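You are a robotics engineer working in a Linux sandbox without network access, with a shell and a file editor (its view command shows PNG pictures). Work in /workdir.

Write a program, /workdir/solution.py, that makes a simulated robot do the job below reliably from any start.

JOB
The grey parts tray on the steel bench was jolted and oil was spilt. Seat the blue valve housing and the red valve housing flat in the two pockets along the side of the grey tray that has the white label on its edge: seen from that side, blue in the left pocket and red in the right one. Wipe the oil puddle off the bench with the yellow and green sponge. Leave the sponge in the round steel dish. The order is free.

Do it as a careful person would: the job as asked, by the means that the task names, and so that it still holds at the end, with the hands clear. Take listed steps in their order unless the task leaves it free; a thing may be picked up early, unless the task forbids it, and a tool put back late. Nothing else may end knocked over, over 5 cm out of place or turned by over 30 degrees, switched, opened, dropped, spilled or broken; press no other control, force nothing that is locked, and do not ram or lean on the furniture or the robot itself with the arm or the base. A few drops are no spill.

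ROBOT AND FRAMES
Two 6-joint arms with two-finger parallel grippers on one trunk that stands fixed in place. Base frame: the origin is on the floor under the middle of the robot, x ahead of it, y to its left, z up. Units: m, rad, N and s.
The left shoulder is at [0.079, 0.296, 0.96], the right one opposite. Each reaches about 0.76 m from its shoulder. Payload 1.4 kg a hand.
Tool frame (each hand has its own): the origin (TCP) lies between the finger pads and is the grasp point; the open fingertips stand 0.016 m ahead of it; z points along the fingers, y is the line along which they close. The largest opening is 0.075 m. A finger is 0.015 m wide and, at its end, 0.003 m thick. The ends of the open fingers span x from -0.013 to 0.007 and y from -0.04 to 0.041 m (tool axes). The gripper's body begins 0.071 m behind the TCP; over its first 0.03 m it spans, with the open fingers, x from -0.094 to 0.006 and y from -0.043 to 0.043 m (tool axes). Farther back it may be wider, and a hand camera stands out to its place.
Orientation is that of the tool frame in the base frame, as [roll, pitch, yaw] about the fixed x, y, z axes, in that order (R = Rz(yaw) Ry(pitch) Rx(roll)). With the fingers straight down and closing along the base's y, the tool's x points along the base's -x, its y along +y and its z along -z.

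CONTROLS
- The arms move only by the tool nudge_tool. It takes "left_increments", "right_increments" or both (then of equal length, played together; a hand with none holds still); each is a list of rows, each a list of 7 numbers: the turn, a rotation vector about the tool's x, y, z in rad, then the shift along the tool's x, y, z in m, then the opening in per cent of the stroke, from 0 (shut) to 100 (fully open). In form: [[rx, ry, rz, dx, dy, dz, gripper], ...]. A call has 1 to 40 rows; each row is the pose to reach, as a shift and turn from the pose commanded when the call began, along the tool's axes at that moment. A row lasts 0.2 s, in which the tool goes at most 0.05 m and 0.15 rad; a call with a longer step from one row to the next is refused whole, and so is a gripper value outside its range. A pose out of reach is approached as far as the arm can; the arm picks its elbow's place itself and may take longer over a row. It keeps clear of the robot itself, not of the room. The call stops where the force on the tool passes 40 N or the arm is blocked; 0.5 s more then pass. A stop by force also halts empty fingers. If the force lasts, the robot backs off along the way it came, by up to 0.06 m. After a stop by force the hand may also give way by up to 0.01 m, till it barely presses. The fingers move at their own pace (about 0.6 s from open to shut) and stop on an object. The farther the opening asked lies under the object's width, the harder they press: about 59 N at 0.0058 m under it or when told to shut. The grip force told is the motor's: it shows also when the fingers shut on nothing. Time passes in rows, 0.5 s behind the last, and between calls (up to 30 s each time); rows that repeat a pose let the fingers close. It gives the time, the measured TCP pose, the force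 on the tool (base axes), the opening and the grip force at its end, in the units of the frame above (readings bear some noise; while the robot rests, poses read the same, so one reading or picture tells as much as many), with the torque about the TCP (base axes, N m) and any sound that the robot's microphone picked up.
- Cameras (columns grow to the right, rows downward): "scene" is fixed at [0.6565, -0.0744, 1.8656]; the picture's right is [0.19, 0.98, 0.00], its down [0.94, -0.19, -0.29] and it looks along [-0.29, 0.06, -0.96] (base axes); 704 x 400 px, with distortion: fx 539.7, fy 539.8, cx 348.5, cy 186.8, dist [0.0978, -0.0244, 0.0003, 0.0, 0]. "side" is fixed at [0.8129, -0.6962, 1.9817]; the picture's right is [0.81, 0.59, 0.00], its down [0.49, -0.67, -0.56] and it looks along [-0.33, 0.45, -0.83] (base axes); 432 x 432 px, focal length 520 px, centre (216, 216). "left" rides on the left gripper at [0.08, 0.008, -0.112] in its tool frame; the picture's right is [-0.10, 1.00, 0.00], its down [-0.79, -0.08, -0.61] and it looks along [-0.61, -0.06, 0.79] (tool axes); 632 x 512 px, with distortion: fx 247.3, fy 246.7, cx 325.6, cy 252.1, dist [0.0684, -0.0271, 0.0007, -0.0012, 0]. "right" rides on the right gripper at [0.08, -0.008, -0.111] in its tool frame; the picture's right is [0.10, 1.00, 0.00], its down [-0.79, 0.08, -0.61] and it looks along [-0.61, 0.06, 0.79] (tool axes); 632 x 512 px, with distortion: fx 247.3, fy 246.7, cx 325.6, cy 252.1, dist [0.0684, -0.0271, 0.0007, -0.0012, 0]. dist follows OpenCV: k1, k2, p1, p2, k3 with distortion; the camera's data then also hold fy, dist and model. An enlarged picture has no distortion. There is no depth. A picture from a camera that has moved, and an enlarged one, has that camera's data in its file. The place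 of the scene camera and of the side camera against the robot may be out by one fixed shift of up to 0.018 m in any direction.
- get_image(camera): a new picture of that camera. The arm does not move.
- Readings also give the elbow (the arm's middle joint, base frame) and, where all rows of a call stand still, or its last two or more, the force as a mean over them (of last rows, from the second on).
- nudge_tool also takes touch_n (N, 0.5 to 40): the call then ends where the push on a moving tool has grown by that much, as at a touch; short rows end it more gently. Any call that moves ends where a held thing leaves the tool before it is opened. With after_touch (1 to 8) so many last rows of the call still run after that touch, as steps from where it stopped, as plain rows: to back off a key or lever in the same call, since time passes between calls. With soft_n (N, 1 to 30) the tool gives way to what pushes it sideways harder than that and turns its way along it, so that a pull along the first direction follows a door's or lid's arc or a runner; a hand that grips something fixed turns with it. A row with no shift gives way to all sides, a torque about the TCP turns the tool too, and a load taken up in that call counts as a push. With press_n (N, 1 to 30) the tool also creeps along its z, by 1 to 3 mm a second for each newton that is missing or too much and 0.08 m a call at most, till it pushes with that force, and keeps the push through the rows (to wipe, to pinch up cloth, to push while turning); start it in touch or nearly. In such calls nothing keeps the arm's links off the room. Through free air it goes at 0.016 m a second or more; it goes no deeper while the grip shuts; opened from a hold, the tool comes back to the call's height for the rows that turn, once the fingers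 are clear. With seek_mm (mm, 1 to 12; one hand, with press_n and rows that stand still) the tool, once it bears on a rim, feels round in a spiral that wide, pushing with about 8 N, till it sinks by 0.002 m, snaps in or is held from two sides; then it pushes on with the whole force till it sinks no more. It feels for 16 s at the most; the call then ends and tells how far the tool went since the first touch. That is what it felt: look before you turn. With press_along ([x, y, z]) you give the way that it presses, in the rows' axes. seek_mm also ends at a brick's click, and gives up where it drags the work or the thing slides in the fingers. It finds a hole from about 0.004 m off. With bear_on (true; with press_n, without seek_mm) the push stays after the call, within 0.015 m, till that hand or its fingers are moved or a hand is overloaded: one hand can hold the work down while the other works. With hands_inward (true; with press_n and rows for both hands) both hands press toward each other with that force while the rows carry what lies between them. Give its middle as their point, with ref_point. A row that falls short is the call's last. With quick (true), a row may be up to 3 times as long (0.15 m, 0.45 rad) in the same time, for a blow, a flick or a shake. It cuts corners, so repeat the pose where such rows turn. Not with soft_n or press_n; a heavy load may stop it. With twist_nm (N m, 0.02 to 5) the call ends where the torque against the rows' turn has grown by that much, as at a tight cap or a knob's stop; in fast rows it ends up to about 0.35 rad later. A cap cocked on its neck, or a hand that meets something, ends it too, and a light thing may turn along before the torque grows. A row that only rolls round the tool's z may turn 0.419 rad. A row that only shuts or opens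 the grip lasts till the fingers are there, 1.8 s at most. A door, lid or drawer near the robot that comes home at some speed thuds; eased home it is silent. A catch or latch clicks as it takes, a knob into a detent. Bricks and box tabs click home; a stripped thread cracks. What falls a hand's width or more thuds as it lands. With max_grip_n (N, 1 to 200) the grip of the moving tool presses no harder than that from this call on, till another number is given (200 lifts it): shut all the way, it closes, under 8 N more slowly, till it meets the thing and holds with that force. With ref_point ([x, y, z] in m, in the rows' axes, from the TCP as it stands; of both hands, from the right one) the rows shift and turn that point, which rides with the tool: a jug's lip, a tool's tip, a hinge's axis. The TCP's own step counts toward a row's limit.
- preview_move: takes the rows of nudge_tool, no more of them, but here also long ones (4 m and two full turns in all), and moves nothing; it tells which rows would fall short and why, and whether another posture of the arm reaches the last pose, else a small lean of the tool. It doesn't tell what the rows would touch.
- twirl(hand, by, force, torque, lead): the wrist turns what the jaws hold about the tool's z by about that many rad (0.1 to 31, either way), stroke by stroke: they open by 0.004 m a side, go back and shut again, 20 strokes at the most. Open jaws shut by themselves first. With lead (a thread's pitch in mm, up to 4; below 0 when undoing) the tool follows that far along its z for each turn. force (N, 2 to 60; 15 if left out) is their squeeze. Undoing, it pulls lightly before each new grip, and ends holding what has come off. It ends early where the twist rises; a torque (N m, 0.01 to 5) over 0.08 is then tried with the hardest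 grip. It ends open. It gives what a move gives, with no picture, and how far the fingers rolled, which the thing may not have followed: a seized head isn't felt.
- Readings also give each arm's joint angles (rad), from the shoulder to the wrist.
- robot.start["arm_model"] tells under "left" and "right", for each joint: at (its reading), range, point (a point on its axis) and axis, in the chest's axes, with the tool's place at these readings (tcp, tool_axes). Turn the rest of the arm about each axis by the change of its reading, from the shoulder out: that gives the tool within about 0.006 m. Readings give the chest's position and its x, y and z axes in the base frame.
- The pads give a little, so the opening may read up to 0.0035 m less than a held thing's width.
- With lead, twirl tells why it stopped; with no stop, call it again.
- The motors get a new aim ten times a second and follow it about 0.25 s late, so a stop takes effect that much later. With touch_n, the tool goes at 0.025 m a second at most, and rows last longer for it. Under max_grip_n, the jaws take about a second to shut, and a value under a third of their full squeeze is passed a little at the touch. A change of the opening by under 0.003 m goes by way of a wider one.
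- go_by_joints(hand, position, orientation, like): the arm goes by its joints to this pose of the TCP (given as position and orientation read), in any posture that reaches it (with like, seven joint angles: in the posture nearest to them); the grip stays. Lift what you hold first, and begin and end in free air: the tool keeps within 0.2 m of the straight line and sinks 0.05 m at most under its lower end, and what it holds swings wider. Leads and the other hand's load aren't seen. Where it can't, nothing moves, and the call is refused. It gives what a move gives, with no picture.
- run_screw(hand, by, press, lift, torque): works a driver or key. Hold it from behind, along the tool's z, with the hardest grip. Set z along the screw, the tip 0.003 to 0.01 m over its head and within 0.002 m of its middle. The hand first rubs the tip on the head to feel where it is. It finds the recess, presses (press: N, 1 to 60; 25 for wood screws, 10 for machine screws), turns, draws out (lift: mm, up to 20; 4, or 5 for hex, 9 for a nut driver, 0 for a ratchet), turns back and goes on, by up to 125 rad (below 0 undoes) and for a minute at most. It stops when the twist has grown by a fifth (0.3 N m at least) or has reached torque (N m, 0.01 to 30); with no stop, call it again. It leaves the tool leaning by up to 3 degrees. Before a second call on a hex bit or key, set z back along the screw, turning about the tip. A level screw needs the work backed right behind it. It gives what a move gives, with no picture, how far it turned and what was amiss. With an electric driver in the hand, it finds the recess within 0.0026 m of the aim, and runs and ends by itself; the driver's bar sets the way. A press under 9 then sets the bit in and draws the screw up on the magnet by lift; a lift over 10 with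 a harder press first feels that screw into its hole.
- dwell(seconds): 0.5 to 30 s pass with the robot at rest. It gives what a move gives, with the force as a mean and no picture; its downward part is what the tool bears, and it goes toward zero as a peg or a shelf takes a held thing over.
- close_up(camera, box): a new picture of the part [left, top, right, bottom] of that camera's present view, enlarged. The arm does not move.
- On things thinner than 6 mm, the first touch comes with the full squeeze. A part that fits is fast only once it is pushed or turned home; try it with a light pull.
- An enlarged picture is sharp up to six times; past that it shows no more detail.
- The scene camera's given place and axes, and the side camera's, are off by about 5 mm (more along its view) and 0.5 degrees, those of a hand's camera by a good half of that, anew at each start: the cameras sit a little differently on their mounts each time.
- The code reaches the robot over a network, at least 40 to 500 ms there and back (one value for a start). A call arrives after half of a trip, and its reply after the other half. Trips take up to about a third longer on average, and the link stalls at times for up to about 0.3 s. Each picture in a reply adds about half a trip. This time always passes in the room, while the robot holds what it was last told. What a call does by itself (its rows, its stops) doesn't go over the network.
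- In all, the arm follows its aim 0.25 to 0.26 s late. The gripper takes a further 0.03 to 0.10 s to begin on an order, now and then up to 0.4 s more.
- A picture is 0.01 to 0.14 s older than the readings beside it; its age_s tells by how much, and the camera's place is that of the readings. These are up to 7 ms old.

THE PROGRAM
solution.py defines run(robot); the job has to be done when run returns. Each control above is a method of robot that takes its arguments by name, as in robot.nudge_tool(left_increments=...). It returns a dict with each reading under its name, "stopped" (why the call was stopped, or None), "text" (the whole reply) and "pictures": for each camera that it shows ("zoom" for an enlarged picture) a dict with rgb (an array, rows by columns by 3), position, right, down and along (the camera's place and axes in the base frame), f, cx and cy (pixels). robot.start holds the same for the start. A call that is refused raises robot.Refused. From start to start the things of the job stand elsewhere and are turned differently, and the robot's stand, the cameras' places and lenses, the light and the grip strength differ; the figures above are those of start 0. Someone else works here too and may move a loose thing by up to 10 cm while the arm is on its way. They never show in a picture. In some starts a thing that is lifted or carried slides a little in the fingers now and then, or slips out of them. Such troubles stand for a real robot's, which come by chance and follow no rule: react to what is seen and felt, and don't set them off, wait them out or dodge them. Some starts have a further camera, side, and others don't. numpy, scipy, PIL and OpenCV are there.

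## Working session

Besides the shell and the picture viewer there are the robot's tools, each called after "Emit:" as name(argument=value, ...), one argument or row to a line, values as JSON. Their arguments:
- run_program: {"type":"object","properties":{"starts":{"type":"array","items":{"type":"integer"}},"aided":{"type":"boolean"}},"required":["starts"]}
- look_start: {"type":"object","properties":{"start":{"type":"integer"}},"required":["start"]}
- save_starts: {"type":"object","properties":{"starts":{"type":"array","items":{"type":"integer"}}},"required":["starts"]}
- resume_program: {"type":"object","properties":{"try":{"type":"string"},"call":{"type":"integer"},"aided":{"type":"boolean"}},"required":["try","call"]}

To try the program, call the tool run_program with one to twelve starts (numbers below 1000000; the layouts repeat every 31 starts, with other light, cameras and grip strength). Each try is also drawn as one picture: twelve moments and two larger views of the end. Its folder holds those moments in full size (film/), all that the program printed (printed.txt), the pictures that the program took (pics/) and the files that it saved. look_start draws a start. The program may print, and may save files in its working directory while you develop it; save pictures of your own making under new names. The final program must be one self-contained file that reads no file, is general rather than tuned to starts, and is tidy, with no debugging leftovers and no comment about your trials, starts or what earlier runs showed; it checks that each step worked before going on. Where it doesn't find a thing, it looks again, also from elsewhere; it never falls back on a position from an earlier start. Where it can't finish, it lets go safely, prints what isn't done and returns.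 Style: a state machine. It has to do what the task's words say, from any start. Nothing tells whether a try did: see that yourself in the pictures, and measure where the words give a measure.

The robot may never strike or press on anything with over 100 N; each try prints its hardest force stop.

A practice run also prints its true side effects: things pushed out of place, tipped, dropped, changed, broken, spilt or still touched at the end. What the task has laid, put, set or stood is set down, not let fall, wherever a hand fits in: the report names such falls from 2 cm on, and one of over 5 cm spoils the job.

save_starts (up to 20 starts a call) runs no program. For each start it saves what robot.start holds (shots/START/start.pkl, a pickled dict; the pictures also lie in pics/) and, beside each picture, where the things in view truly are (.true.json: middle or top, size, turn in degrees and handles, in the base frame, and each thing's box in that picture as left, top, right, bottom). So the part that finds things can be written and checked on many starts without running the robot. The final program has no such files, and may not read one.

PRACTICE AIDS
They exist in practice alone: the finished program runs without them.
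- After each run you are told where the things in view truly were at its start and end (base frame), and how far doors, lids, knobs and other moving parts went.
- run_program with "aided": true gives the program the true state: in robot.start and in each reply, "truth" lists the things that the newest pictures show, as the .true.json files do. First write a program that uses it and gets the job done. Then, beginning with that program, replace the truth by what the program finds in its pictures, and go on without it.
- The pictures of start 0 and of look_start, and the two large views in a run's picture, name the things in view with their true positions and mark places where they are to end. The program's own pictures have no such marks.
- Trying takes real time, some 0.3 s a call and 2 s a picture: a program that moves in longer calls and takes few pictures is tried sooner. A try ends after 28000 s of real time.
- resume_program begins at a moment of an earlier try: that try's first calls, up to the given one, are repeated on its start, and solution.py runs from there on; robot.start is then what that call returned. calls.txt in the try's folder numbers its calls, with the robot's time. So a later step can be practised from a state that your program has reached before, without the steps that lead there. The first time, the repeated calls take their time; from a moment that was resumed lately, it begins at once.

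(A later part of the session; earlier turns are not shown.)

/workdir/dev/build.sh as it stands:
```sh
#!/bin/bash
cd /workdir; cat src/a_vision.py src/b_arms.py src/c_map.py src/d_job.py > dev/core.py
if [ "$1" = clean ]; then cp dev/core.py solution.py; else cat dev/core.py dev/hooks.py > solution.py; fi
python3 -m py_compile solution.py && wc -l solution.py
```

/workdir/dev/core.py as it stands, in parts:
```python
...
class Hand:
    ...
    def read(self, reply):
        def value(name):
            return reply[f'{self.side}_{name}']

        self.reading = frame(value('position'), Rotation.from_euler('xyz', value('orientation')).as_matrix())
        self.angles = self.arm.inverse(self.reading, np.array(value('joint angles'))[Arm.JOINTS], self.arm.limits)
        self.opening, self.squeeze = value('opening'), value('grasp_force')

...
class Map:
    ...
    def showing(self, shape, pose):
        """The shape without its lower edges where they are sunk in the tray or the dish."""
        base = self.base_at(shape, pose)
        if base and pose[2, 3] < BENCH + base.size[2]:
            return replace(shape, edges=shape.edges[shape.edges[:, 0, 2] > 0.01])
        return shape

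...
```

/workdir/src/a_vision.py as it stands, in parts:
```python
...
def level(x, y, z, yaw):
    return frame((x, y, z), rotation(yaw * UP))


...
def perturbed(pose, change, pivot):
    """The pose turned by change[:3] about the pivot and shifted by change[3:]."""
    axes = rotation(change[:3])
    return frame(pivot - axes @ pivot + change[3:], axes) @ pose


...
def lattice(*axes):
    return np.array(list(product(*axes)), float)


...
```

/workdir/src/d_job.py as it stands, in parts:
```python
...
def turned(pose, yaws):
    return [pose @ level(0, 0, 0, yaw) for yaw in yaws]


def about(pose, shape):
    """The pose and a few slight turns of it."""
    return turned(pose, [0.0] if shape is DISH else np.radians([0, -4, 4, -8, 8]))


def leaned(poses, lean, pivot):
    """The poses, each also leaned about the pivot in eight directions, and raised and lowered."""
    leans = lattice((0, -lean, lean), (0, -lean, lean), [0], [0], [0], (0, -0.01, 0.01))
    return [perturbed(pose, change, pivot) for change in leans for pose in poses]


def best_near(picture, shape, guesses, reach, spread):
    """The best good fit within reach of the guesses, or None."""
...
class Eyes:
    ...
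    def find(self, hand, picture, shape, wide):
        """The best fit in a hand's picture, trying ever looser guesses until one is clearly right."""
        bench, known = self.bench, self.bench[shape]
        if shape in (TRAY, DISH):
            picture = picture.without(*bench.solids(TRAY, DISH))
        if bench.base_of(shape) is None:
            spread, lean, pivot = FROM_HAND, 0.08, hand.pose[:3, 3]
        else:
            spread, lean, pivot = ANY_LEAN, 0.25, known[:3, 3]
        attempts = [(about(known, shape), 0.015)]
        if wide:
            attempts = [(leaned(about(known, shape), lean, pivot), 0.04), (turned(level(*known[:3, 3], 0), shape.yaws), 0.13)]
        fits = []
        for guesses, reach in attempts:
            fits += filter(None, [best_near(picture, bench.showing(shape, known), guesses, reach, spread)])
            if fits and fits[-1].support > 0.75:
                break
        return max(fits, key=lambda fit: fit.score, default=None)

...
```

```bash
cd /workdir; sed -n 346,700p src/d_job.py
```

```text
    """The state machine: each state is the method of that name, which returns the next state."""
    MOST_TRIES = 7
    MOST_SETBACKS = 24
    EASY_COST = 22

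    def __init__(self, robot):
        self.bench = Map()
        self.eyes = Eyes(robot, self.bench)
        self.hands = Hand(robot, 'left'), Hand(robot, 'right')
        self.hand, self.plan, self.planned_at = self.hands[0], None, None
        self.tries, self.seated = Counter(), set()
        self.label_read, self.oil_left, self.bench_clean = False, None, False

    def run(self):
        state, setbacks = State.SURVEY, 0
        while state is not State.DONE:
            try:
                state = getattr(self, state.name.lower())()
            except Setback as setback:
                print(f'{state.name}: {setback}')
                setbacks += 1
                state = State.RECOVER if setbacks < self.MOST_SETBACKS else State.FINISH

    # ---- what is done and what to do

    def undone(self):
        """What is not done yet, each with the thing to pick up for it."""
        bench = self.bench
        left = [(housing, f'the {housing.name} is not seated') for housing in (BLUE, RED) if housing not in self.seated]
        if bench.oil is None:
            left.append((None, 'the oil was not found'))
        elif not self.bench_clean:
            left.append((SPONGE, 'the oil is not wiped up'))
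        if not (SPONGE in bench and DISH in bench and sideways(bench[SPONGE], bench[DISH]) < 0.022):
            left.append((SPONGE, 'the sponge is not in the dish'))
        return left

    def owner(self, base):
        """The hand on the side of the tray or the dish."""
        return self.hands[int(self.bench[base][1, 3] < 0)]

    def goals(self, shape):
        if shape is SPONGE:
            return turned(raised(self.bench[DISH], DISH_FLOOR), ANY_TURN - yaw_of(self.bench[DISH]))
        return turned(self.bench.pocket(shape), (0, np.pi))

    def lanes(self, oil):
        """Poses of the sponge on the far part of the oil."""
        middle = oil[:, :2].mean(axis=0)
        outward = middle - self.owner(DISH).arm.points[0, :2]
        return turned(level(*middle + 0.02 * outward / norm(outward), BENCH, 0), ANY_TURN)

    def handy_places(self, shape, near):
        """Free places on the bench, near a pose, where the hand that needs the thing reaches it easily."""
        spots = self.bench.free_spots(shape)
        hand = self.owner(BASES[shape]) if BASES[shape] in self.bench else self.hand
        stretch = abs(norm(spots - hand.arm.points[0, :2], axis=1) - 0.38)
        spots = spots[np.argsort(norm(spots - near[:2, 3], axis=1) + 5 * np.maximum(stretch - 0.06, 0))]
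        return [pose for spot in spots[:12:4] for pose in turned(level(*spot, BENCH, 0), ANY_TURN)] or [level(*near[:2, 3], BENCH, 0)]

    def plan_for(self, shape):
        """Grip the thing for its task if that is easy; else it may be better to bring it within easy reach first."""
        bench, owner = self.bench, self.owner(BASES[shape])
        stations = [self.goals(shape)] + ([self.lanes(self.oil_left)] if shape is SPONGE and self.oil_left is not None else [])
        plans = [plan_grasp(owner, shape, bench, stations)]
        if plans[0].cost > self.EASY_COST and bench.base_of(shape) is None:
            plans.append(plan_hook(owner, shape, bench))
        if min(plan.cost for plan in plans) > 2 * self.EASY_COST:
            relays = [plan_grasp(hand, shape, bench, [self.handy_places(shape, bench[shape])]) for hand in self.hands]
            plans += [replace(plan, relay=True, cost=plan.cost + self.EASY_COST) for plan in relays]
        return min(plans, key=lambda plan: plan.cost)

    def best_for_load(self, poses):
        return best_place(self.hand, self.hand.in_hand, self.hand.opening, self.bench.blocks(), poses)[0]

    # ---- shared moves

    def park(self, *hands):
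        for hand in hands:
            if distance(hand.pose, hand.parking) > 0.06:
                travel(hand, self.bench, hand.parking, None)

    def steer(self, shape, goal, within):
        """Bring the hand to goal(), which depends on the map, as its camera sees the shape."""
        hand = self.hand
        for _ in range(6):
            if sideways(hand.pose, goal()) > 0.02:
                travel(hand, self.bench, goal())
            else:
                hand.move(goal(), 0.008, 0.7 * within)
            self.eyes.sight(hand, shape)
            if miss(hand.pose, goal()) < within and angle_between(hand.pose, goal()) < 25 * within:
                return
            within *= 1.12
        raise Setback(f'the {hand.side} hand does not come to its place over the {shape.name}')

    def grasp_pose(self, height):
        """The planned pose of the tool, raised by the height, at the thing as it was last seen."""
        pose, planned_at = self.bench[self.plan.shape], self.planned_at
        if sideways(pose, planned_at) > 0.012 or abs(wrapped(yaw_of(pose) - yaw_of(planned_at), np.pi)) > 0.2:
            raise Setback(f'the {self.plan.shape.name} is not where it was seen before')
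        if angle_between(pose, planned_at) > np.pi / 2:
            pose = pose @ level(0, 0, 0, np.pi)
        return raised(pose @ self.plan.grasp.tool, height)

    def let_go(self, lift):
        hand, shape = self.hand, self.hand.load
        self.bench.things[shape] = hand.load_pose
        hand.release(FULL_OPENING if shape is SPONGE else min(hand.opening + 0.014, FULL_OPENING))
        hand.move(raised(hand.pose, lift), 0.01, 0.008)

    # ---- the states

    def survey(self):
        self.park(*self.hands)
        self.eyes.survey()
        return State.CHOOSE if len(self.bench.things) == len(THINGS) and self.bench.oil is not None else State.SEARCH

    def search(self):
        """Look with the hands' cameras for what the fixed ones do not show."""
        bench = self.bench
        for hand in self.hands:
            self.hand = hand
            for x, y in ((0.34, 0.32), (0.48, 0.32), (0.46, 0.1), (0.32, 0.08)):
                if len(bench.things) == len(THINGS) and bench.oil is not None:
                    break
                place = np.array([x, y * hand.sign])
                travel(hand, bench, vantage(place, 0.2), None)
                view = hand, hand.picture(), place - (0.12, 0.22), place + (0.24, 0.22)
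                for shape in THINGS:
                    if shape not in bench:
                        self.eyes.spot(shape, *view)
                if bench.oil is None:
                    self.eyes.spot_oil(*view)
            self.park(hand)
        return State.CHOOSE

    def choose(self):
        """Take up the easiest open task."""
        bench = self.bench
        self.seated = {housing for housing in self.seated
                       if housing in bench and TRAY in bench and sideways(bench[housing], bench.pocket(housing)) < 0.012}
        if self.oil_left is None and not self.bench_clean:
            self.oil_left = bench.oil
        if TRAY in bench and not self.label_read and self.tries[TRAY] < 3:
            return State.READ_LABEL
        wanted = [shape for shape, _ in self.undone() if shape is SPONGE or self.label_read]
        plans = [self.plan_for(shape) for shape in BASES
                 if shape in wanted and shape in bench and BASES[shape] in bench and self.tries[shape] < self.MOST_TRIES]
        plans = [plan for plan in plans if plan.grasp]
        if not plans:
            return State.FINISH
        self.plan = min(plans, key=lambda plan: plan.cost + 30 * (plan.shape is SPONGE) + 20 * self.tries[plan.shape])
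        self.tries[self.plan.shape] += 1
        return State.APPROACH

    def read_label(self):
        """Find the side of the tray that has the label; each try looks from another place."""
        bench = self.bench
        hand = self.hand = self.owner(TRAY)
        back, aside, height = ((0.1, 0, 0.09), (0.12, 0.03, 0.12), (0.08, -0.03, 0.07))[self.tries[TRAY]]
        self.tries[TRAY] += 1
        travel(hand, bench, vantage(bench[TRAY][:2, 3] - (back, aside), height))
        self.eyes.sight(hand, TRAY, wide=True)
        for other in self.hands:
            if other is not hand:
                other.shift_error[:2], other.doubt = hand.shift_error[:2], 0.022
        picture = hand.picture(apply(bench[TRAY], lattice([-TRAY.size[0] / 2], (-0.095, 0.095), (-0.02, 0.04))))
        if not shows_label(picture, bench[TRAY]):
            raise Setback('no white label shows on the side of the grey tray with the empty pockets')
        self.label_read = True
        return State.CHOOSE

    def approach(self):
        """Look at the thing from a little way off and plan anew, then come to just above it."""
        bench, shape = self.bench, self.plan.shape

        def hover():
            return bench[shape] @ self.plan.grasp.tool @ frame((0, 0, -0.03))

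        for _ in range(4):
            hand = self.hand = self.plan.hand
            self.park(*(other for other in self.hands if other is not hand))
            hand.wanted_opening = FULL_OPENING if self.plan.pull is None else HOOK_OPENING
            travel(hand, bench, raised(hover(), 0.035), 0.012)
            self.eyes.sight(hand, shape, wide=True)
            if shape is not SPONGE and bench.in_pocket(shape, bench[shape]):
                self.seated.add(shape)
                return State.SURVEY
            self.plan, self.planned_at = self.plan_for(shape), bench[shape]
            if self.plan.grasp is None:
                raise Setback(f'no hand finds a grip on the {shape.name}')
            if self.plan.hand is hand and sideways(hand.pose, hover()) < 0.03 and angle_between(hand.pose, hover()) < 0.5:
                hand.wanted_opening = self.plan.grasp.opening
                self.steer(shape, lambda: self.grasp_pose(shape.size[2] - TIP_HEIGHT + 0.012), 0.003)
                return State.PICK if self.plan.pull is None else State.FETCH
        raise Setback(f'the plan for the {shape.name} changes with every look')

    def fetch(self):
        """Draw the thing nearer with the shut fingers."""
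        hand, shape = self.hand, self.plan.shape
        start = self.grasp_pose(0)
        end = start @ frame(self.plan.pull)
        hand.move(start, 0.006, 0.003)
        hand.move(end, 0.008)
        self.bench.place(shape, end @ inv(start) @ self.bench[shape])
        hand.move(raised(hand.pose, 0.045), 0.01, 0.008)
        return State.SURVEY

    def pick(self):
        hand, shape, grasp = self.hand, self.plan.shape, self.plan.grasp
        if shape is SPONGE:
            hand.move(self.grasp_pose(0), 0.008, 0.002)
        else:
            self.steer(shape, lambda: self.grasp_pose(0), 0.002)
        in_hand = squared(inv(hand.pose) @ self.bench.things.pop(shape))
        hand.grip(shape, in_hand, *((SPONGE_WAIST, 15) if shape is SPONGE else (0, 200)))
        if abs(hand.opening - grasp.width) > (0.016 if shape is SPONGE else 0.004):
            hand.release(grasp.opening)
            raise Setback(f'the fingers have not shut squarely on the {shape.name}')
        hand.move(raised(hand.pose, 0.018), 0.006, 0.004)
        self.eyes.sight_load(hand, hand.picture(apply(hand.load_pose, shape.corners(0.025))))
        if self.plan.relay:
            return State.PUT_DOWN
        if shape is not SPONGE:
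            return State.SEAT
        return State.STOW if self.oil_left is None else State.WIPE

    def seat(self):
        hand, shape, bench = self.hand, self.plan.shape, self.bench
        in_tray = inv(bench[TRAY]) @ self.best_for_load(self.goals(shape))

        def at(height):
            return hand.holding(raised(bench[TRAY] @ in_tray, height))

        travel(hand, bench, at(0.025))
        self.eyes.sight(hand, TRAY, wide=True)
        for _ in range(3):
            self.steer(TRAY, lambda: at(0.013), 0.0015)
            tips = apply(at(0), hand_points(hand.opening))[:, 2].min() - BENCH
            hand.move(at(max(0, TRAY.size[2] + 0.001 - tips)), 0.003)
            self.eyes.sight(hand, TRAY)
            if bench.in_pocket(shape, hand.load_pose):
                break
        else:
            raise Setback(f'the {shape.name} does not go into its pocket')
        self.let_go(0.03)
        self.eyes.sight(hand, shape)
        if not bench.in_pocket(shape, bench[shape]):
            raise Setback(f'the {shape.name} does not lie flat in its pocket')
        self.seated.add(shape)
        return State.SURVEY

    def wipe(self):
        hand, bench, oil = self.hand, self.bench, self.oil_left
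        for _ in range(3):
            self.wipe_over(oil)
            travel(hand, bench, hand.holding(raised(self.best_for_load(self.goals(SPONGE)), 0.045)))
            oil = self.eyes.oil_near(self.eyes.fixed[0], bench.oil)
            if len(oil) < 0.01 * len(bench.oil):
                break
        return State.STOW

    def wipe_over(self, oil):
        """Press the sponge over the oil broadside, in one or two lanes."""
        hand, bench = self.hand, self.bench
        lane = self.best_for_load(self.lanes(oil))
        way = 1 if lane[1, 1] > 0 else -1
        spots = apply(inv(lane), oil) * (1, way, 1)
        low, high = spots.min(axis=0), spots.max(axis=0)
        across, spare = (low[0] + high[0]) / 2, (high[0] - low[0] - 0.05) / 2
        rim = outline(*SPONGE.size[:2], SPONGE.radius, (0, 0, 0.012), 0.01)[0]
        for x in ([across - spare, across + spare] if spare > 0.003 else [across]):
            stops = [lane @ frame((x, way * y, 0)) for y in np.arange(low[1] - 0.005, high[1] + 0.035, 0.005)]
            stops = [stop for stop in stops if clearance(bench.blocks(), apply(stop, rim)) > 0.011]
            if len(stops) < 2:
                raise Setback('there is no room to wipe')
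            travel(hand, bench, hand.holding(raised(stops[0], 0.015)))
            hand.move(hand.holding(stops[0]), 0.005)
            down = [float(value) for value in -UP @ hand.pose[:3, :3]]
            hand.move(hand.holding(stops[-1]), 0.01, press_n=4, press_along=down)
            hand.move(raised(hand.pose, 0.025), 0.01, 0.004)

    def stow(self):
        hand, bench = self.hand, self.bench
        in_dish = inv(bench[DISH]) @ self.best_for_load(self.goals(SPONGE))

        def at(height):
            return hand.holding(raised(bench[DISH] @ in_dish, height))

        if sideways(hand.pose, at(0.045)) > 0.01 or angle_between(hand.pose, at(0.045)) > 0.1:
            travel(hand, bench, at(0.045))
        self.eyes.sight(hand, DISH, wide=True)
        self.steer(DISH, lambda: at(0.04), 0.004)
        hand.move(at(0.006), 0.008, 0.003)
        hand.move(at(0), 0.004)
        self.let_go(0.06)
        return State.SURVEY if self.oil_left is None else State.CHECK_BENCH

    def check_bench(self):
        """Look at the puddle's place from nearby, where no glare hides oil."""
        hand, bench = self.hand, self.bench
        travel(hand, bench, vantage(bench.oil.mean(axis=0) + (0.02, 0, 0), 0.12), None)
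        oil = self.eyes.oil_near(hand, bench.oil)
        self.bench_clean = len(oil) < 0.02 * len(bench.oil)
        self.oil_left = None if self.bench_clean else oil
        return State.SURVEY

    def put_down(self):
        """Set the load on a free place of the bench, to be gripped anew."""
        hand = self.hand
        place = self.best_for_load(self.handy_places(hand.load, hand.load_pose))
        travel(hand, self.bench, hand.holding(raised(place, 0.015)))
        hand.move(hand.holding(place), 0.005)
        self.let_go(0.05)
        return State.SURVEY

    def recover(self):
        if self.hand.load is not None:
            return State.PUT_DOWN
        self.hand.move(raised(self.hand.pose, 0.05), 0.012)
        self.hand.forget_errors()
        return State.SURVEY

    def finish(self):
        """Lower what is still held until it bears, let go, clear the hands and report."""
        hand = self.hand
        if hand.load is not None:
            with suppress(Setback):
                hand.move(raised(hand.pose, BENCH - hand.load_pose[2, 3]), 0.004, touch_n=15)
        if hand.load is not None:
            with suppress(Setback):
                self.let_go(0.05)
        for hand in self.hands:
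            with suppress(Setback):
                self.park(hand)
        left = [words for _, words in self.undone()]
        print('Not done: ' + '; '.join(left) if left else 'The job is done.')
        return State.DONE


def run(robot):
    Job(robot).run()
```

```bash
cd /workdir; cat dev/hooks.py; cat dev/b_find.py dev/b_truth.py; cat dev/st.sh dev/lg.sh
```

```text
# ======== dev hooks
import time as _time, traceback as _tb, builtins as _bi, pickle as _pk
np.set_printoptions(precision=4, suppress=True, linewidth=220)
_LOG = open('log.txt', 'w'); _N = [0]; _T = [0.0]; _CALLS = [0]
def _log(*a):
    _bi.print(f'[{_CALLS[0]:3d} {_T[0]:6.1f}]', *a, file=_LOG, flush=True)
def print(*a):
    _bi.print(*a); _log('PRINT', *a)
def _ps(p):
    return f'({p[0,3]*1000:.1f},{p[1,3]*1000:.1f},{p[2,3]*1000:.1f}) yaw{np.degrees(yaw_of(p)):.1f} tilt{min(np.degrees(tilt_of(p)),180-np.degrees(tilt_of(p))):.1f}'
def _draw(p, shape, pose, tag):
    im = np.clip(p.rgb, 0, 255).astype(np.uint8).copy(); im[p.hidden > 0] = im[p.hidden > 0] * 0.6 + np.array([0, 0, 50])
    if pose is not None:
        for u in p.pixels(shape.visible_edges(pose, p.eye)[0]):
            cv2.circle(im, tuple(np.round(u * 16).astype(int).tolist()), 14, (255, 0, 255), -1, cv2.LINE_AA, 4)
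    _N[0] += 1
    cv2.imwrite(f'f{_CALLS[0]:03d}_{_N[0]:02d}_{tag}.jpg', im[..., ::-1])
def _wrap(owner, name):
    def deco(f):
        old = getattr(owner, name) if not isinstance(owner, dict) else owner[name]
        def new(*a, **k): return f(old, *a, **k)
        if isinstance(owner, dict): owner[name] = new
        else: setattr(owner, name, new)
    return deco
_LASTFITS = []
@_wrap(globals(), 'match')
def _(old, *a, **k):
    r = old(*a, **k); _LASTFITS[:] = r; return r
@_wrap(globals(), 'best_near')
def _(old, picture, shape, guesses, reach, spread):
    f = old(picture, shape, guesses, reach, spread); g = f or (_LASTFITS[0] if _LASTFITS else None)
    _log('   fit', shape.name, reach, 'OK ' if f else 'BAD', g and f's{g.support:.2f} c{g.colour:.2f} v{g.seen:.2f} {_ps(g.pose)}')
    if spread is not FROM_AFAR or f is None:
        _draw(picture, shape, g and g.pose, shape.name.split()[0] + ('' if f else '_BAD'))
    return f
@_wrap(Eyes, 'sight_load')
def _(old, self, hand, picture):
    before = hand.in_hand; hid = picture.hidden.copy()
    try: old(self, hand, picture)
    finally:
        d = hand.in_hand @ inv(before); after = picture.hidden; picture.hidden = hid
        g = refine(picture, hand.load, hand.load_pose, hand.load_pose, ANY_LEAN, hand.pose[:3, 3], 0.001)
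        _log('   load', f's{g.support:.2f} c{g.colour:.2f}', _ps(hand.load_pose), 'inhand', (hand.in_hand[:3, 3] * 1000).round(1), 'dturn', np.degrees(rotation_vector(d[:3, :3])).round(1))
        if abs(d[:3, 3]).max() > 0.0015 or hand.load is SPONGE or g.support < 0.7: _draw(picture, hand.load, hand.load_pose, 'load')
        picture.hidden = after
@_wrap(Hand, 'correct')
def _(old, self, c):
    old(self, c); _log('   err', self.side, (self.shift_error * 1000).round(1), np.degrees(rotation_vector(self.turn_error)).round(1))
@_wrap(Hand, 'follow')
def _(old, self, poses, **o):
    try: return old(self, poses, **o)
    finally:
        g = poses[-1]; _log(' move', self.side, len(poses), _ps(self.pose), 'miss', ((self.reading - g)[:3, 3] * 1000).round(1), round(np.degrees(angle_between(self.reading, g)), 1), 'F', self._r[self.side + '_force'], 'open', self.opening, self._r[self.side + '_grasp_force'], o or '', self._r.get('stopped') or '')
@_wrap(Hand, 'set_opening')
def _(old, self, *a, **o):
    try: old(self, *a, **o)
    finally: _log(' grip', a, self.opening, self._r[self.side + '_grasp_force'], _ps(self.pose), self._r.get('stopped') or '')
@_wrap(Hand, 'read')
def _(old, self, reply):
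    self._r = reply; _T[0] = reply['clock']; old(self, reply)
@_wrap(Job, 'plan_for')
def _(old, self, shape):
    t = _time.process_time(); p = old(self, shape); g = p.grasp; pose = self.bench[shape]
    _log('   plan', p.hand.side, shape.name, _ps(pose), g and f'tool {_ps(pose @ g.tool)} open {g.opening:.3f} base {g.cost:.1f}', round(p.cost, 1), 'RELAY' * p.relay, '' if p.pull is None else f'HOOK {norm(p.pull):.3f}', f'{_time.process_time()-t:.1f}s'); return p
@_wrap(Eyes, 'survey')
def _(old, self):
    r = old(self)
    for s, p in self.bench.things.items(): _log('   map', s.name, _ps(p))
    _log('   others', [(b.pose[:2, 3].round(3).tolist(), np.round(b.size, 3).tolist()) for b in self.bench.others])
    if self.bench.oil is not None: _log('   oil', len(self.bench.oil), self.bench.oil.min(0)[:2], self.bench.oil.max(0)[:2])
    return r
@_wrap(Eyes, 'oil_near')
def _(old, self, camera, puddle):
    r = old(self, camera, puddle); _log('   oilnear', getattr(camera, 'name', 'hand'), len(puddle), len(r), *((r.min(0)[:2], r.max(0)[:2]) if len(r) else ())); return r
@_wrap(globals(), 'oil_patches')
def _(old, picture, low, high, least):
    r = old(picture, low, high, least)
    if least < 1e-4:
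        v, seen, _p = picture.top_view(low, high, BENCH, 0.001); im = np.clip(v, 0, 255).astype(np.uint8); im[~seen] //= 2; m = im.copy()
        for q in r:
            for u in q: cv2.circle(m, (int((u[1] - low[1]) * 1000), int((u[0] - low[0]) * 1000)), 1, (255, 0, 255), -1)
        _N[0] += 1; cv2.imwrite(f'f{_CALLS[0]:03d}_{_N[0]:02d}_oil.jpg', np.vstack([im, m])[..., ::-1])
    return r
def _dump(kind, self, hand, picture, shape, **more):
    _N[0] += 1; _pk.dump(dict(rgb=np.clip(picture.rgb, 0, 255).astype(np.uint8), hidden=picture.hidden, pose=picture.pose, focal=picture.focal, centre=picture.centre, dist=picture.dist, hand=hand.pose, shape=shape.name, things={s.name: p for s, p in self.bench.things.items()}, **more), open(f'{kind}{_CALLS[0]:03d}_{_N[0]:02d}.pkl', 'wb'))
@_wrap(Eyes, 'find')
def _(old, self, hand, picture, shape, wide):
    _dump('w' if wide else 'c', self, hand, picture, shape); return old(self, hand, picture, shape, wide)
@_wrap(Eyes, 'sight_load')
def _(old, self, hand, picture):
    _dump('l', self, hand, picture, hand.load, in_hand=hand.in_hand); return old(self, hand, picture)
@_wrap(Map, 'in_pocket')
def _(old, self, h, pose):
    r = old(self, h, pose); q = inv(self.pocket(h)) @ pose
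    if sideways(pose, self.pocket(h)) < 0.02: _log('   inpocket', r, (q[:3, 3] * 1000).round(1), 'corner', round(apply(q, h.corners())[::2, 2].max() * 1000, 1), 'tilt', round(np.degrees(tilt_of(q)), 1))
    return r
@_wrap(globals(), 'shows_label')
def _(old, picture, tray):
    def b(ys): return picture.sample(picture.pixels(apply(tray, lattice([-TRAY.size[0] / 2], ys, np.linspace(0.004, 0.012, 5))))[None])[0].min(axis=2)
    e = np.linspace(0.045, 0.08, 8); _log('   label', np.percentile(b(np.linspace(-0.022, 0.022, 30)), 70) / np.median(b(np.r_[e, -e])))
    return old(picture, tray)
for _s in State:
    if hasattr(Job, _s.name.lower()):
        @_wrap(Job, _s.name.lower())
        def _(old, self, _s=_s):
            _log('STATE', _s.name, self.plan and self.plan.shape.name); return old(self)
class _Counting:
    def __init__(s, r): s._r = r
    def __getattr__(s, n):
        v = getattr(s._r, n)
        if n in ('start', 'Refused'): return v
        def call(**k):
            _CALLS[0] += 1
            r = v(**k)
            if 'truth' in r:
                _log('   truth', [(t['name'][:6], t.get('centre'), t.get('yaw'), t.get('tilt')) for t in r['truth'] if 'centre' in t and t['centre'][0] < 0.7])
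            return r
        return call
_run = run
def run(robot):
    t = _time.process_time()
    try: _run(_Counting(robot))
    except Exception: print(_tb.format_exc()[-1500:])
    print('calls', _CALLS[0], 'clock', _T[0], 'cpu', round(_time.process_time() - t))
# success of Eyes.find(wide) under random hand errors
from t_err import *
from collections import defaultdict
T=pickle.load(open('/workdir/dev/bench_truth.pkl','rb')); rng=np.random.default_rng(int(sys.argv[1])); R=defaultdict(list); only=sys.argv[2:] 
class H: pass
for f,(pose,s,c,seen) in T.items():
    d=pickle.load(open(f,'rb')); sh=SH[d['shape']]; b=Map(); b.things={SH[k]:v for k,v in d['things'].items()}
    if s<0.72 or b.base_of(sh) or (only and sh.name[:4] not in only): continue
    lv=level(*b[sh][:2,3],BENCH,yaw_of(b[sh])+np.pi*round(wrapped(yaw_of(pose)-yaw_of(b[sh]))/np.pi)); C=lv@inv(pose); hp=C@d['hand']
    a=rng.uniform(0,2*np.pi); t=np.radians(rng.uniform(2,7)); a2=rng.uniform(0,2*np.pi); r=rng.uniform(0.005,0.024)
    ch=np.r_[t*np.cos(a),t*np.sin(a),np.radians(rng.uniform(-6,6)),r*np.cos(a2),r*np.sin(a2),rng.uniform(-.018,.018)]
    E=perturbed(np.eye(4),ch,hp[:3,3]); p=pic(d); p.pose=E@C@p.pose; h=H(); h.pose=E@hp; want=E@lv
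    e=Eyes.__new__(Eyes); e.bench=b; t0=time.process_time(); fit=e.find(h,p,sh,True); dt=time.process_time()-t0
    def off(q): return distance(q,want)*1000, np.degrees(min(angle_between(q,want),angle_between(q@level(0,0,0,np.pi),want)) if sh is not DISH else np.arccos(min(1,q[:3,2]@want[:3,2])))
    res='none' if fit is None else 'ok' if off(fit.pose)[0]<4 and off(fit.pose)[1]<(3 if sh in(TRAY,DISH) else 7) else 'WRONG'
    R[sh.name].append((res,dt,fit.support if fit else 0))
    if res!='ok': print(f[14:],sh.name[:5],res,f'true {s:.2f}',fit and f'{fit.support:.2f} {fit.colour:.2f} off {off(fit.pose)[0]:.1f} {off(fit.pose)[1]:.1f}',np.r_[np.degrees(ch[:3]),ch[3:]*1000].round())
for k,v in R.items(): print(k,Counter(x[0] for x in v),'t',round(np.mean([x[1] for x in v]),2),'minsup',round(min([x[2] for x in v if x[0]=='ok']),2))
# heavy search for the right fit in each saved wide look
from t_err import *
import os
out={}; F='/workdir/dev/bench_truth.pkl'
if os.path.exists(F): out=pickle.load(open(F,'rb'))
for f in sorted(glob.glob('/workdir/runs/*/w*.pkl')):
    if f in out: continue
    d=pickle.load(open(f,'rb')); p=pic(d); sh=SH[d['shape']]; b=Map(); b.things={SH[k]:v for k,v in d['things'].items()}; known=b[sh]
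    if sh in (TRAY,DISH): p=p.without(*b.solids(TRAY,DISH))
    s=b.showing(sh,known); fits=[]
    for dz in (0,0.012,-0.012,0.024):
        g=leaned(about(raised(known,dz),sh),0.07,d['hand'][:3,3])
        if sh in (BLUE,RED): g+= [x@level(0,0,0,np.pi) for x in g]
        m=known[:2,3]; fits+=match(p,s,g,m-0.05,m+0.05,FROM_HAND)[:3]
        if max(x.support for x in fits)>0.88: break
    best=max(fits,key=lambda x:x.score); best=max(best,refine(p,s,best.pose,best.pose,FROM_HAND,best.pose[:3,3]),key=lambda x:x.score)
    out[f]=(best.pose,best.support,best.colour,best.seen); print(f[14:],sh.name[:5],f'{best.support:.2f} {best.colour:.2f} {best.seen:.2f}',((best.pose-known)[:3,3]*1000).round(0),round(np.degrees(tilt_of(best.pose))),flush=True)
pickle.dump(out,open(F,'wb'))
#!/bin/bash
grep 'STATE\|PRINT' /workdir/runs/$1/log.txt | grep -v 'SURVEY\|CHOOSE\|RECOVER' | sed -e 's/^\[ *\([0-9]*\) *[0-9.]*\] */\1 /; s/STATE //; s/ housing//; s/PRINT [A-Z_]*:/!/; s/ None//' | cut -c1-48 | tr '\n' ';'; echo
#!/bin/bash
# lg.sh RUN FROM TO : log lines between calls, compact
awk -v a=$2 -v b=$3 '{n=substr($0,2,3)+0; if(n>=a&&n<=b) print}' /workdir/runs/$1/log.txt | grep -v ' map \| others ' | sed -e 's/^\[ *\([0-9]*\) *[0-9.]*\] */\1 /' -e 's/ F \[[^]]*\] open [0-9.]* [0-9.]*//' -e 's/  */ /g' -e 's/ housing//; s/grey tray/tray/' | cut -c1-${4:-150}
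```

```bash
cd /workdir; dev/build.sh; cd dev; rm -f bench_truth.pkl; time python3 b_truth.py | awk '{print}' | sort -k3 -n | head -30; cat t_err.py | head -30
```

```text
1690 solution.py
011_start0/w014_04.pkl red h 0.92 0.89 1.00 [-2. -0. -1.] 0
011_start0/w095_42.pkl red h 0.94 0.92 1.00 [-1.  1. -1.] 2
011_start0/w114_57.pkl red h 0.95 0.92 1.00 [-1.  1. -1.] 1
011_start0/w133_70.pkl red h 0.95 0.89 1.00 [-1.  1. -1.] 1
011_start0/w152_82.pkl red h 0.95 0.91 1.00 [-1.  1. -1.] 3
011_start0/w170_95.pkl red h 0.95 0.90 1.00 [-1.  1. -1.] 1
011_start0/w189_108.pkl red h 0.95 0.91 1.00 [-1.  1. -2.] 2
011_start12/w039_15.pkl red h 0.95 0.89 1.00 [-0. -3. -6.] 2
011_start15/w067_28.pkl red h 0.77 0.88 1.00 [ 3. -5.  1.] 2
011_start15/w092_42.pkl red h 0.85 0.91 1.00 [ 0. -2.  7.] 6
011_start15/w116_59.pkl red h 0.87 0.91 1.00 [ 1. -6.  8.] 5
011_start18/w064_33.pkl red h 0.92 0.87 1.00 [  9. -24.  32.] 5
011_start18/w070_38.pkl red h 0.83 0.90 1.00 [-50.  10.   4.] 5
011_start18/w075_42.pkl red h 0.93 0.89 1.00 [  7. -18.  25.] 4
011_start18/w079_47.pkl red h 0.93 0.89 1.00 [-45.  -7.  14.] 5
011_start18/w084_49.pkl red h 0.92 0.88 1.00 [ 13. -18.  27.] 5
011_start18/w088_53.pkl red h 0.92 0.89 1.00 [-30.   4. -24.] 5
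011_start18/w173_76.pkl red h 0.91 0.88 1.00 [ 12. -17.  25.] 4
011_start18/w177_80.pkl red h 0.93 0.88 1.00 [-28.   4. -23.] 4
011_start18/w182_83.pkl red h 0.92 0.88 1.00 [  8. -17.  21.] 4
011_start18/w192_87.pkl red h 0.92 0.87 1.00 [12. -5. 23.] 5
011_start18/w194_91.pkl red h 0.90 0.87 1.00 [-10. -17.  46.] 7
011_start18/w199_96.pkl red h 0.52 0.90 1.00 [-55.   5.  -7.] 3
011_start18/w204_100.pkl red h 0.91 0.89 1.00 [ 4.  1. 23.] 4
011_start18/w206_104.pkl red h 0.57 0.90 1.00 [ 10. -15.  40.] 1
011_start28/w040_17.pkl red h 0.92 0.90 1.00 [ 3. 10. -3.] 1
011_start29/w083_31.pkl red h 0.83 0.89 1.00 [-2. -2. -4.] 1
011_start3/w034_11.pkl red h 0.91 0.89 1.00 [ -1. -11.  -3.] 2
011_start30/w151_72.pkl red h 0.87 0.75 1.00 [  5. -14.   3.] 3
013_start0/w023_11.pkl red h 0.92 0.89 1.00 [-2.  0. -2.] 2
# for each wide look: reading's elbow, and the pose error that the best fit implies
from t_plan import *
import glob,json,re
def pic(d):
    p=Picture.__new__(Picture); p.rgb=d['rgb'].astype(np.float32); p.hidden=d['hidden'].copy(); p.pose=d['pose'].copy(); p.focal=d['focal']; p.centre=d['centre']; p.dist=d['dist']; return p
SH={s.name:s for s in THINGS}
if __name__=='__main__':
  run=sys.argv[1]; s=int(run.split('start')[1]); j=world(s); L=open(f'../runs/{run}/log.txt').read().split('\n')
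  a=j.hands[0].arm
  for e in (0.035,0.26,0.4,0.465,0.6,0.75,0.9):
    q=a.home.copy(); q[2]=e; P=a.forward(q)[1]; print(e,round(norm(P[4]-P[1]),4),round(norm(P[3]-P[1]),4),end=' | ')
  print(a.limits.T, a.points, a.tool[:3,3])
  err={'left':(np.zeros(3),np.zeros(3)),'right':(np.zeros(3),np.zeros(3))}; last=None; mp={}
  for l in L:
    n=lambda t:np.array([float(x) for x in re.findall(r'-?\d+\.?\d*',t)])
    if ' map ' in l: mp[l.split('map ')[1].split(' (')[0]]=n(l.split('(')[1])[:3]
  for f in sorted(glob.glob(f'../runs/{run}/w*.pkl')):
    d=pickle.load(open(f,'rb')); call=int(f.split('/w')[1][:3]); 
    pre=[l for l in L if ' err ' in l and int(l[1:4])<call]; side=[l for l in L if ' move ' in l and int(l[1:4])<call][-1].split('move ')[1].split()[0]
    pre=[l for l in pre if side in l]; 
    if not pre: continue
    v=n(pre[-1].split(side)[1]); h=j.hands[side=='right']; h.shift_error=v[:3]/1000; h.turn_error=rotation(np.radians(v[3:]))
    rd=h.as_read(d['hand']); sh=SH[d['shape']]; known=d['things'][sh.name]; p=pic(d)
    G=[raised(g,z) for z in (0,.012,-.012,.024) for g in leaned(about(known,sh),0.07,d['hand'][:3,3])]
    F=match(p,sh,G,known[:2,3]-.05,known[:2,3]+.05,FROM_HAND); ft=F[0]
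    m=level(*(mp[sh.name][:2]/1000),BENCH,yaw_of(known)) if sh in(TRAY,RED) else known
    if abs(wrapped(yaw_of(ft.pose)-yaw_of(m)))>1.5: m=m@level(0,0,0,np.pi)
    true=m@inv(ft.pose)@d['hand']
    qr=h.arm.inverse(rd,h.arm.home,h.arm.limits); qt=h.arm.inverse(frame(rd[:3,3],true[:3,:3]),h.arm.home,h.arm.limits)
    print(call,side,sh.name[:4],f's{ft.support:.2f}','shift',((true-rd)[:3,3]*1000).round(0),'turn',np.degrees(rotation_vector(true[:3,:3]@rd[:3,:3].T)).round(1),'elbow read',qr[2].round(2),'true',qt[2].round(2))
real	3m29.133s
user	3m24.320s
sys	0m0.660s
```

```bash
cd /workdir/dev; (python3 b_find.py 1 > /tmp/f1.txt &  python3 b_find.py 2 > /tmp/f2.txt; wait); cat /tmp/f1.txt /tmp/f2.txt
```

```text
011_start0/w126_63.pkl spong WRONG true 0.75 0.66 0.94 off 9.9 1.3 [  1.   5.  -4.   8. -22.  -1.]
011_start0/w203_116.pkl spong none true 0.75 None [ -2.  -4.  -3.  13.   7. -13.]
011_start28/w011_02.pkl grey  none true 0.90 None [ -2.  -6.   4. -14.  18.  17.]
011_start3/w011_02.pkl grey  none true 0.86 None [ -1.  -5.   2.   3. -10.  11.]
012_start12/w017_06.pkl spong WRONG true 0.94 0.88 1.00 off 6.1 5.9 [  1.   6.  -4.  -6. -21.  13.]
013_start30/w011_02.pkl grey  none true 0.85 None [ 3. -6.  3. 12. -3.  5.]
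013_start30/w054_41.pkl red h WRONG true 0.75 0.77 0.87 off 6.0 5.3 [-5.  4. -0. -7. 12. -6.]
013_start30/w162_121.pkl spong WRONG true 0.82 0.67 1.00 off 9.4 3.3 [  2.  -1.   1.  15. -17.  17.]
013_start71/w099_67.pkl spong WRONG true 0.88 0.74 0.80 off 8.8 7.2 [  2.  -5.  -5.  -8.  -6. -17.]
grey tray Counter({'ok': 63, 'none': 3}) t 0.56 minsup 0.73
red housing Counter({'ok': 27, 'WRONG': 1}) t 0.29 minsup 0.78
blue housing Counter({'ok': 25}) t 0.29 minsup 0.9
sponge Counter({'ok': 55, 'WRONG': 4, 'none': 1}) t 0.32 minsup 0.71
steel dish Counter({'ok': 10}) t 0.15 minsup 0.73
011_start0/w145_76.pkl spong WRONG true 0.76 0.71 0.90 off 5.1 1.1 [  3.   0.  -5.  21.   1. -16.]
011_start0/w219_124.pkl spong none true 0.80 None [  3.  -1.   2.  -8.  -9. -15.]
011_start3/w011_02.pkl grey  none true 0.86 None [-3. -5.  5.  5.  1. 14.]
013_start0/w014_04.pkl blue  WRONG true 0.95 0.80 0.93 off 4.3 15.9 [  6.  -3.  -2.  -3.   7. -13.]
013_start30/w174_129.pkl spong none true 0.81 None [  4.  -4.   3. -17.  -8. -16.]
013_start76/w117_72.pkl steel none true 0.97 None [  0.  -3.   6.   3. -16.  -8.]
grey tray Counter({'ok': 65, 'none': 1}) t 0.54 minsup 0.72
red housing Counter({'ok': 28}) t 0.33 minsup 0.74
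blue housing Counter({'ok': 24, 'WRONG': 1}) t 0.32 minsup 0.89
sponge Counter({'ok': 57, 'none': 2, 'WRONG': 1}) t 0.32 minsup 0.7
steel dish Counter({'ok': 9, 'none': 1}) t 0.15 minsup 0.85
```

```bash
cd /workdir; python3 - <<'E'
import re
p='src/d_job.py'; s=open(p).read()
s=s.replace('''def leaned(poses, lean, pivot):
    """The poses, each also leaned about the pivot in eight directions, and raised and lowered."""
    leans = lattice((0, -lean, lean), (0, -lean, lean), [0], [0], [0], (0, -0.01, 0.01))
    return [perturbed(pose, change, pivot) for change in leans for pose in poses]
''','''def leaned(poses, lean, pivot, shares):
    """The poses, and each of them leaned about the pivot and raised by all blends of these shares."""
    changes = lattice(shares, shares, [0], [0], [0], shares) * (lean, lean, 0, 0, 0, 0.012)
    return poses[:1] + [perturbed(pose, change, pivot) for change in changes for pose in poses]
''')
s=s.replace('''        attempts = [(about(known, shape), 0.015)]
        if wide:
            attempts = [(leaned(about(known, shape), lean, pivot), 0.04), (turned(level(*known[:3, 3], 0), shape.yaws), 0.13)]
        fits = []
        for guesses, reach in attempts:
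            fits += filter(None, [best_near(picture, bench.showing(shape, known), guesses, reach, spread)])
            if fits and fits[-1].support > 0.75:
                break
''','''        attempts = [(about(known, shape), 0.015, 0)]
        if wide:
            attempts = [(leaned(about(known, shape), lean, pivot, (-1, 0, 1)), 0.04, 0.88),
                        (leaned(about(known, shape), lean, pivot, (-1.4, -0.5, 0.5, 1.4)), 0.05, 0.75),
                        (turned(level(*known[:3, 3], 0), shape.yaws), 0.13, 0)]
        fits = []
        for guesses, reach, enough in attempts:
            fits += filter(None, [best_near(picture, bench.showing(shape, known), guesses, reach, spread)])
            if any(fit.support > enough for fit in fits):
                break
''')
open(p,'w').write(s)
p='dev/b_truth.py'; s=open(p).read()
s=s.replace("0.07,d['hand'][:3,3])","0.07,d['hand'][:3,3],(-1,0,1))"); open(p,'w').write(s)
E
dev/build.sh; cd dev; (python3 b_find.py 1 > /tmp/f1.txt &  python3 b_find.py 2 > /tmp/f2.txt; wait); cat /tmp/f1.txt /tmp/f2.txt
```

```text
1692 solution.py
011_start0/w203_116.pkl spong WRONG true 0.75 0.63 0.47 off 48.7 10.3 [ -2.  -4.  -3.  13.   7. -13.]
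013_start30/w054_41.pkl red h WRONG true 0.75 0.76 0.87 off 8.6 9.3 [-5.  4. -0. -7. 12. -6.]
grey tray Counter({'ok': 66}) t 1.35 minsup 0.73
red housing Counter({'ok': 27, 'WRONG': 1}) t 0.46 minsup 0.78
blue housing Counter({'ok': 25}) t 0.29 minsup 0.9
sponge Counter({'ok': 59, 'WRONG': 1}) t 0.54 minsup 0.74
steel dish Counter({'ok': 10}) t 0.2 minsup 0.87
011_start0/w219_124.pkl spong WRONG true 0.80 0.70 0.89 off 5.2 2.2 [  3.  -1.   2.  -8.  -9. -15.]
013_start30/w174_129.pkl spong none true 0.81 None [  4.  -4.   3. -17.  -8. -16.]
grey tray Counter({'ok': 66}) t 1.23 minsup 0.72
red housing Counter({'ok': 28}) t 0.4 minsup 0.76
blue housing Counter({'ok': 25}) t 0.29 minsup 0.89
sponge Counter({'ok': 58, 'WRONG': 1, 'none': 1}) t 0.58 minsup 0.75
steel dish Counter({'ok': 10}) t 0.18 minsup 0.86
```

```bash
cd /workdir; ls runs/013_start30 | grep -i 'f17[0-9]\|f16[0-9]' | head -30; ls runs/011_start0 | grep 'f203\|f219'; cat dev/b_show.py; dev/st.sh 013_start30
```

```text
f161_120_sponge_BAD.jpg
f162_122_sponge_BAD.jpg
f162_123_sponge_BAD.jpg
f169_125_sponge.jpg
f169_126_sponge_BAD.jpg
f173_128_sponge_BAD.jpg
f174_130_sponge_BAD.jpg
f174_131_sponge_BAD.jpg
f203_117_sponge_BAD.jpg
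f203_118_sponge_BAD.jpg
f203_119_sponge_BAD.jpg
f219_125_sponge_BAD.jpg
f219_126_sponge_BAD.jpg
f219_127_sponge_BAD.jpg
from t_err import *
T=pickle.load(open('/workdir/dev/bench_truth.pkl','rb')); ims=[]
for f in sys.argv[1:]:
    f='/workdir/runs/'+f; d=pickle.load(open(f,'rb')); p=pic(d); sh=SH[d['shape']]; pose=T[f][0]
    pts,tg=sh.visible_edges(pose,p.eye); px,nm,gaps,st,seen=nearest_edges(p,pts,tg,1.0,sh.skin); q=st*np.exp(-.5*gaps**2)
    c=px.mean(0); r=max(np.ptp(px,axis=0))/2+12; k=480/(2*r); M=np.array([[k,0,240-k*c[0]],[0,k,240-k*c[1]]])
    im=cv2.warpAffine(d['rgb'],M,(480,480),flags=cv2.INTER_CUBIC)
    for u,v,s in zip(px,q,seen):
        if s: cv2.circle(im,tuple(np.round(M@np.r_[u,1]).astype(int).tolist()),1,(0,255,255) if v>.5 else (255,0,0),-1)
    ims.append(im)
while len(ims)%3: ims.append(0*im)
cv2.imwrite('/workdir/view/bshow.png',np.vstack([np.hstack(ims[i:i+3]) for i in range(0,len(ims),3)])[...,::-1])
9 READ_LABEL;12 APPROACH blue;17 ! the left camera does not show the blue;21 APPROACH blue;28 PICK blue;33 SEAT blue;51 APPROACH red;56 FETCH red;61 APPROACH red;65 PICK red;70 SEAT red;93 APPROACH sponge;100 ! the right camera does not show the sponge;104 APPROACH sponge;113 ! the right camera does not show the sponge;117 APPROACH sponge;125 ! the right camera does not show the sponge;129 APPROACH sponge;138 ! the right camera does not show the sponge;142 APPROACH sponge;150 ! the right camera does not show the sponge;154 APPROACH sponge;162 ! the right camera does not show the sponge;166 APPROACH sponge;174 ! the right camera does not show the sponge;178 FINISH sponge;178 PRINT Not done: the oil is not wiped up; the;178 PRINT calls 178 clock 410.1 cpu 158;
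```

```bash
cd /workdir/dev; python3 b_show.py 011_start0/w203_116.pkl 011_start0/w219_124.pkl 013_start30/w174_129.pkl 013_start30/w162_121.pkl 013_start30/w054_41.pkl 013_start71/w099_67.pkl
```

```text
(no output)
```

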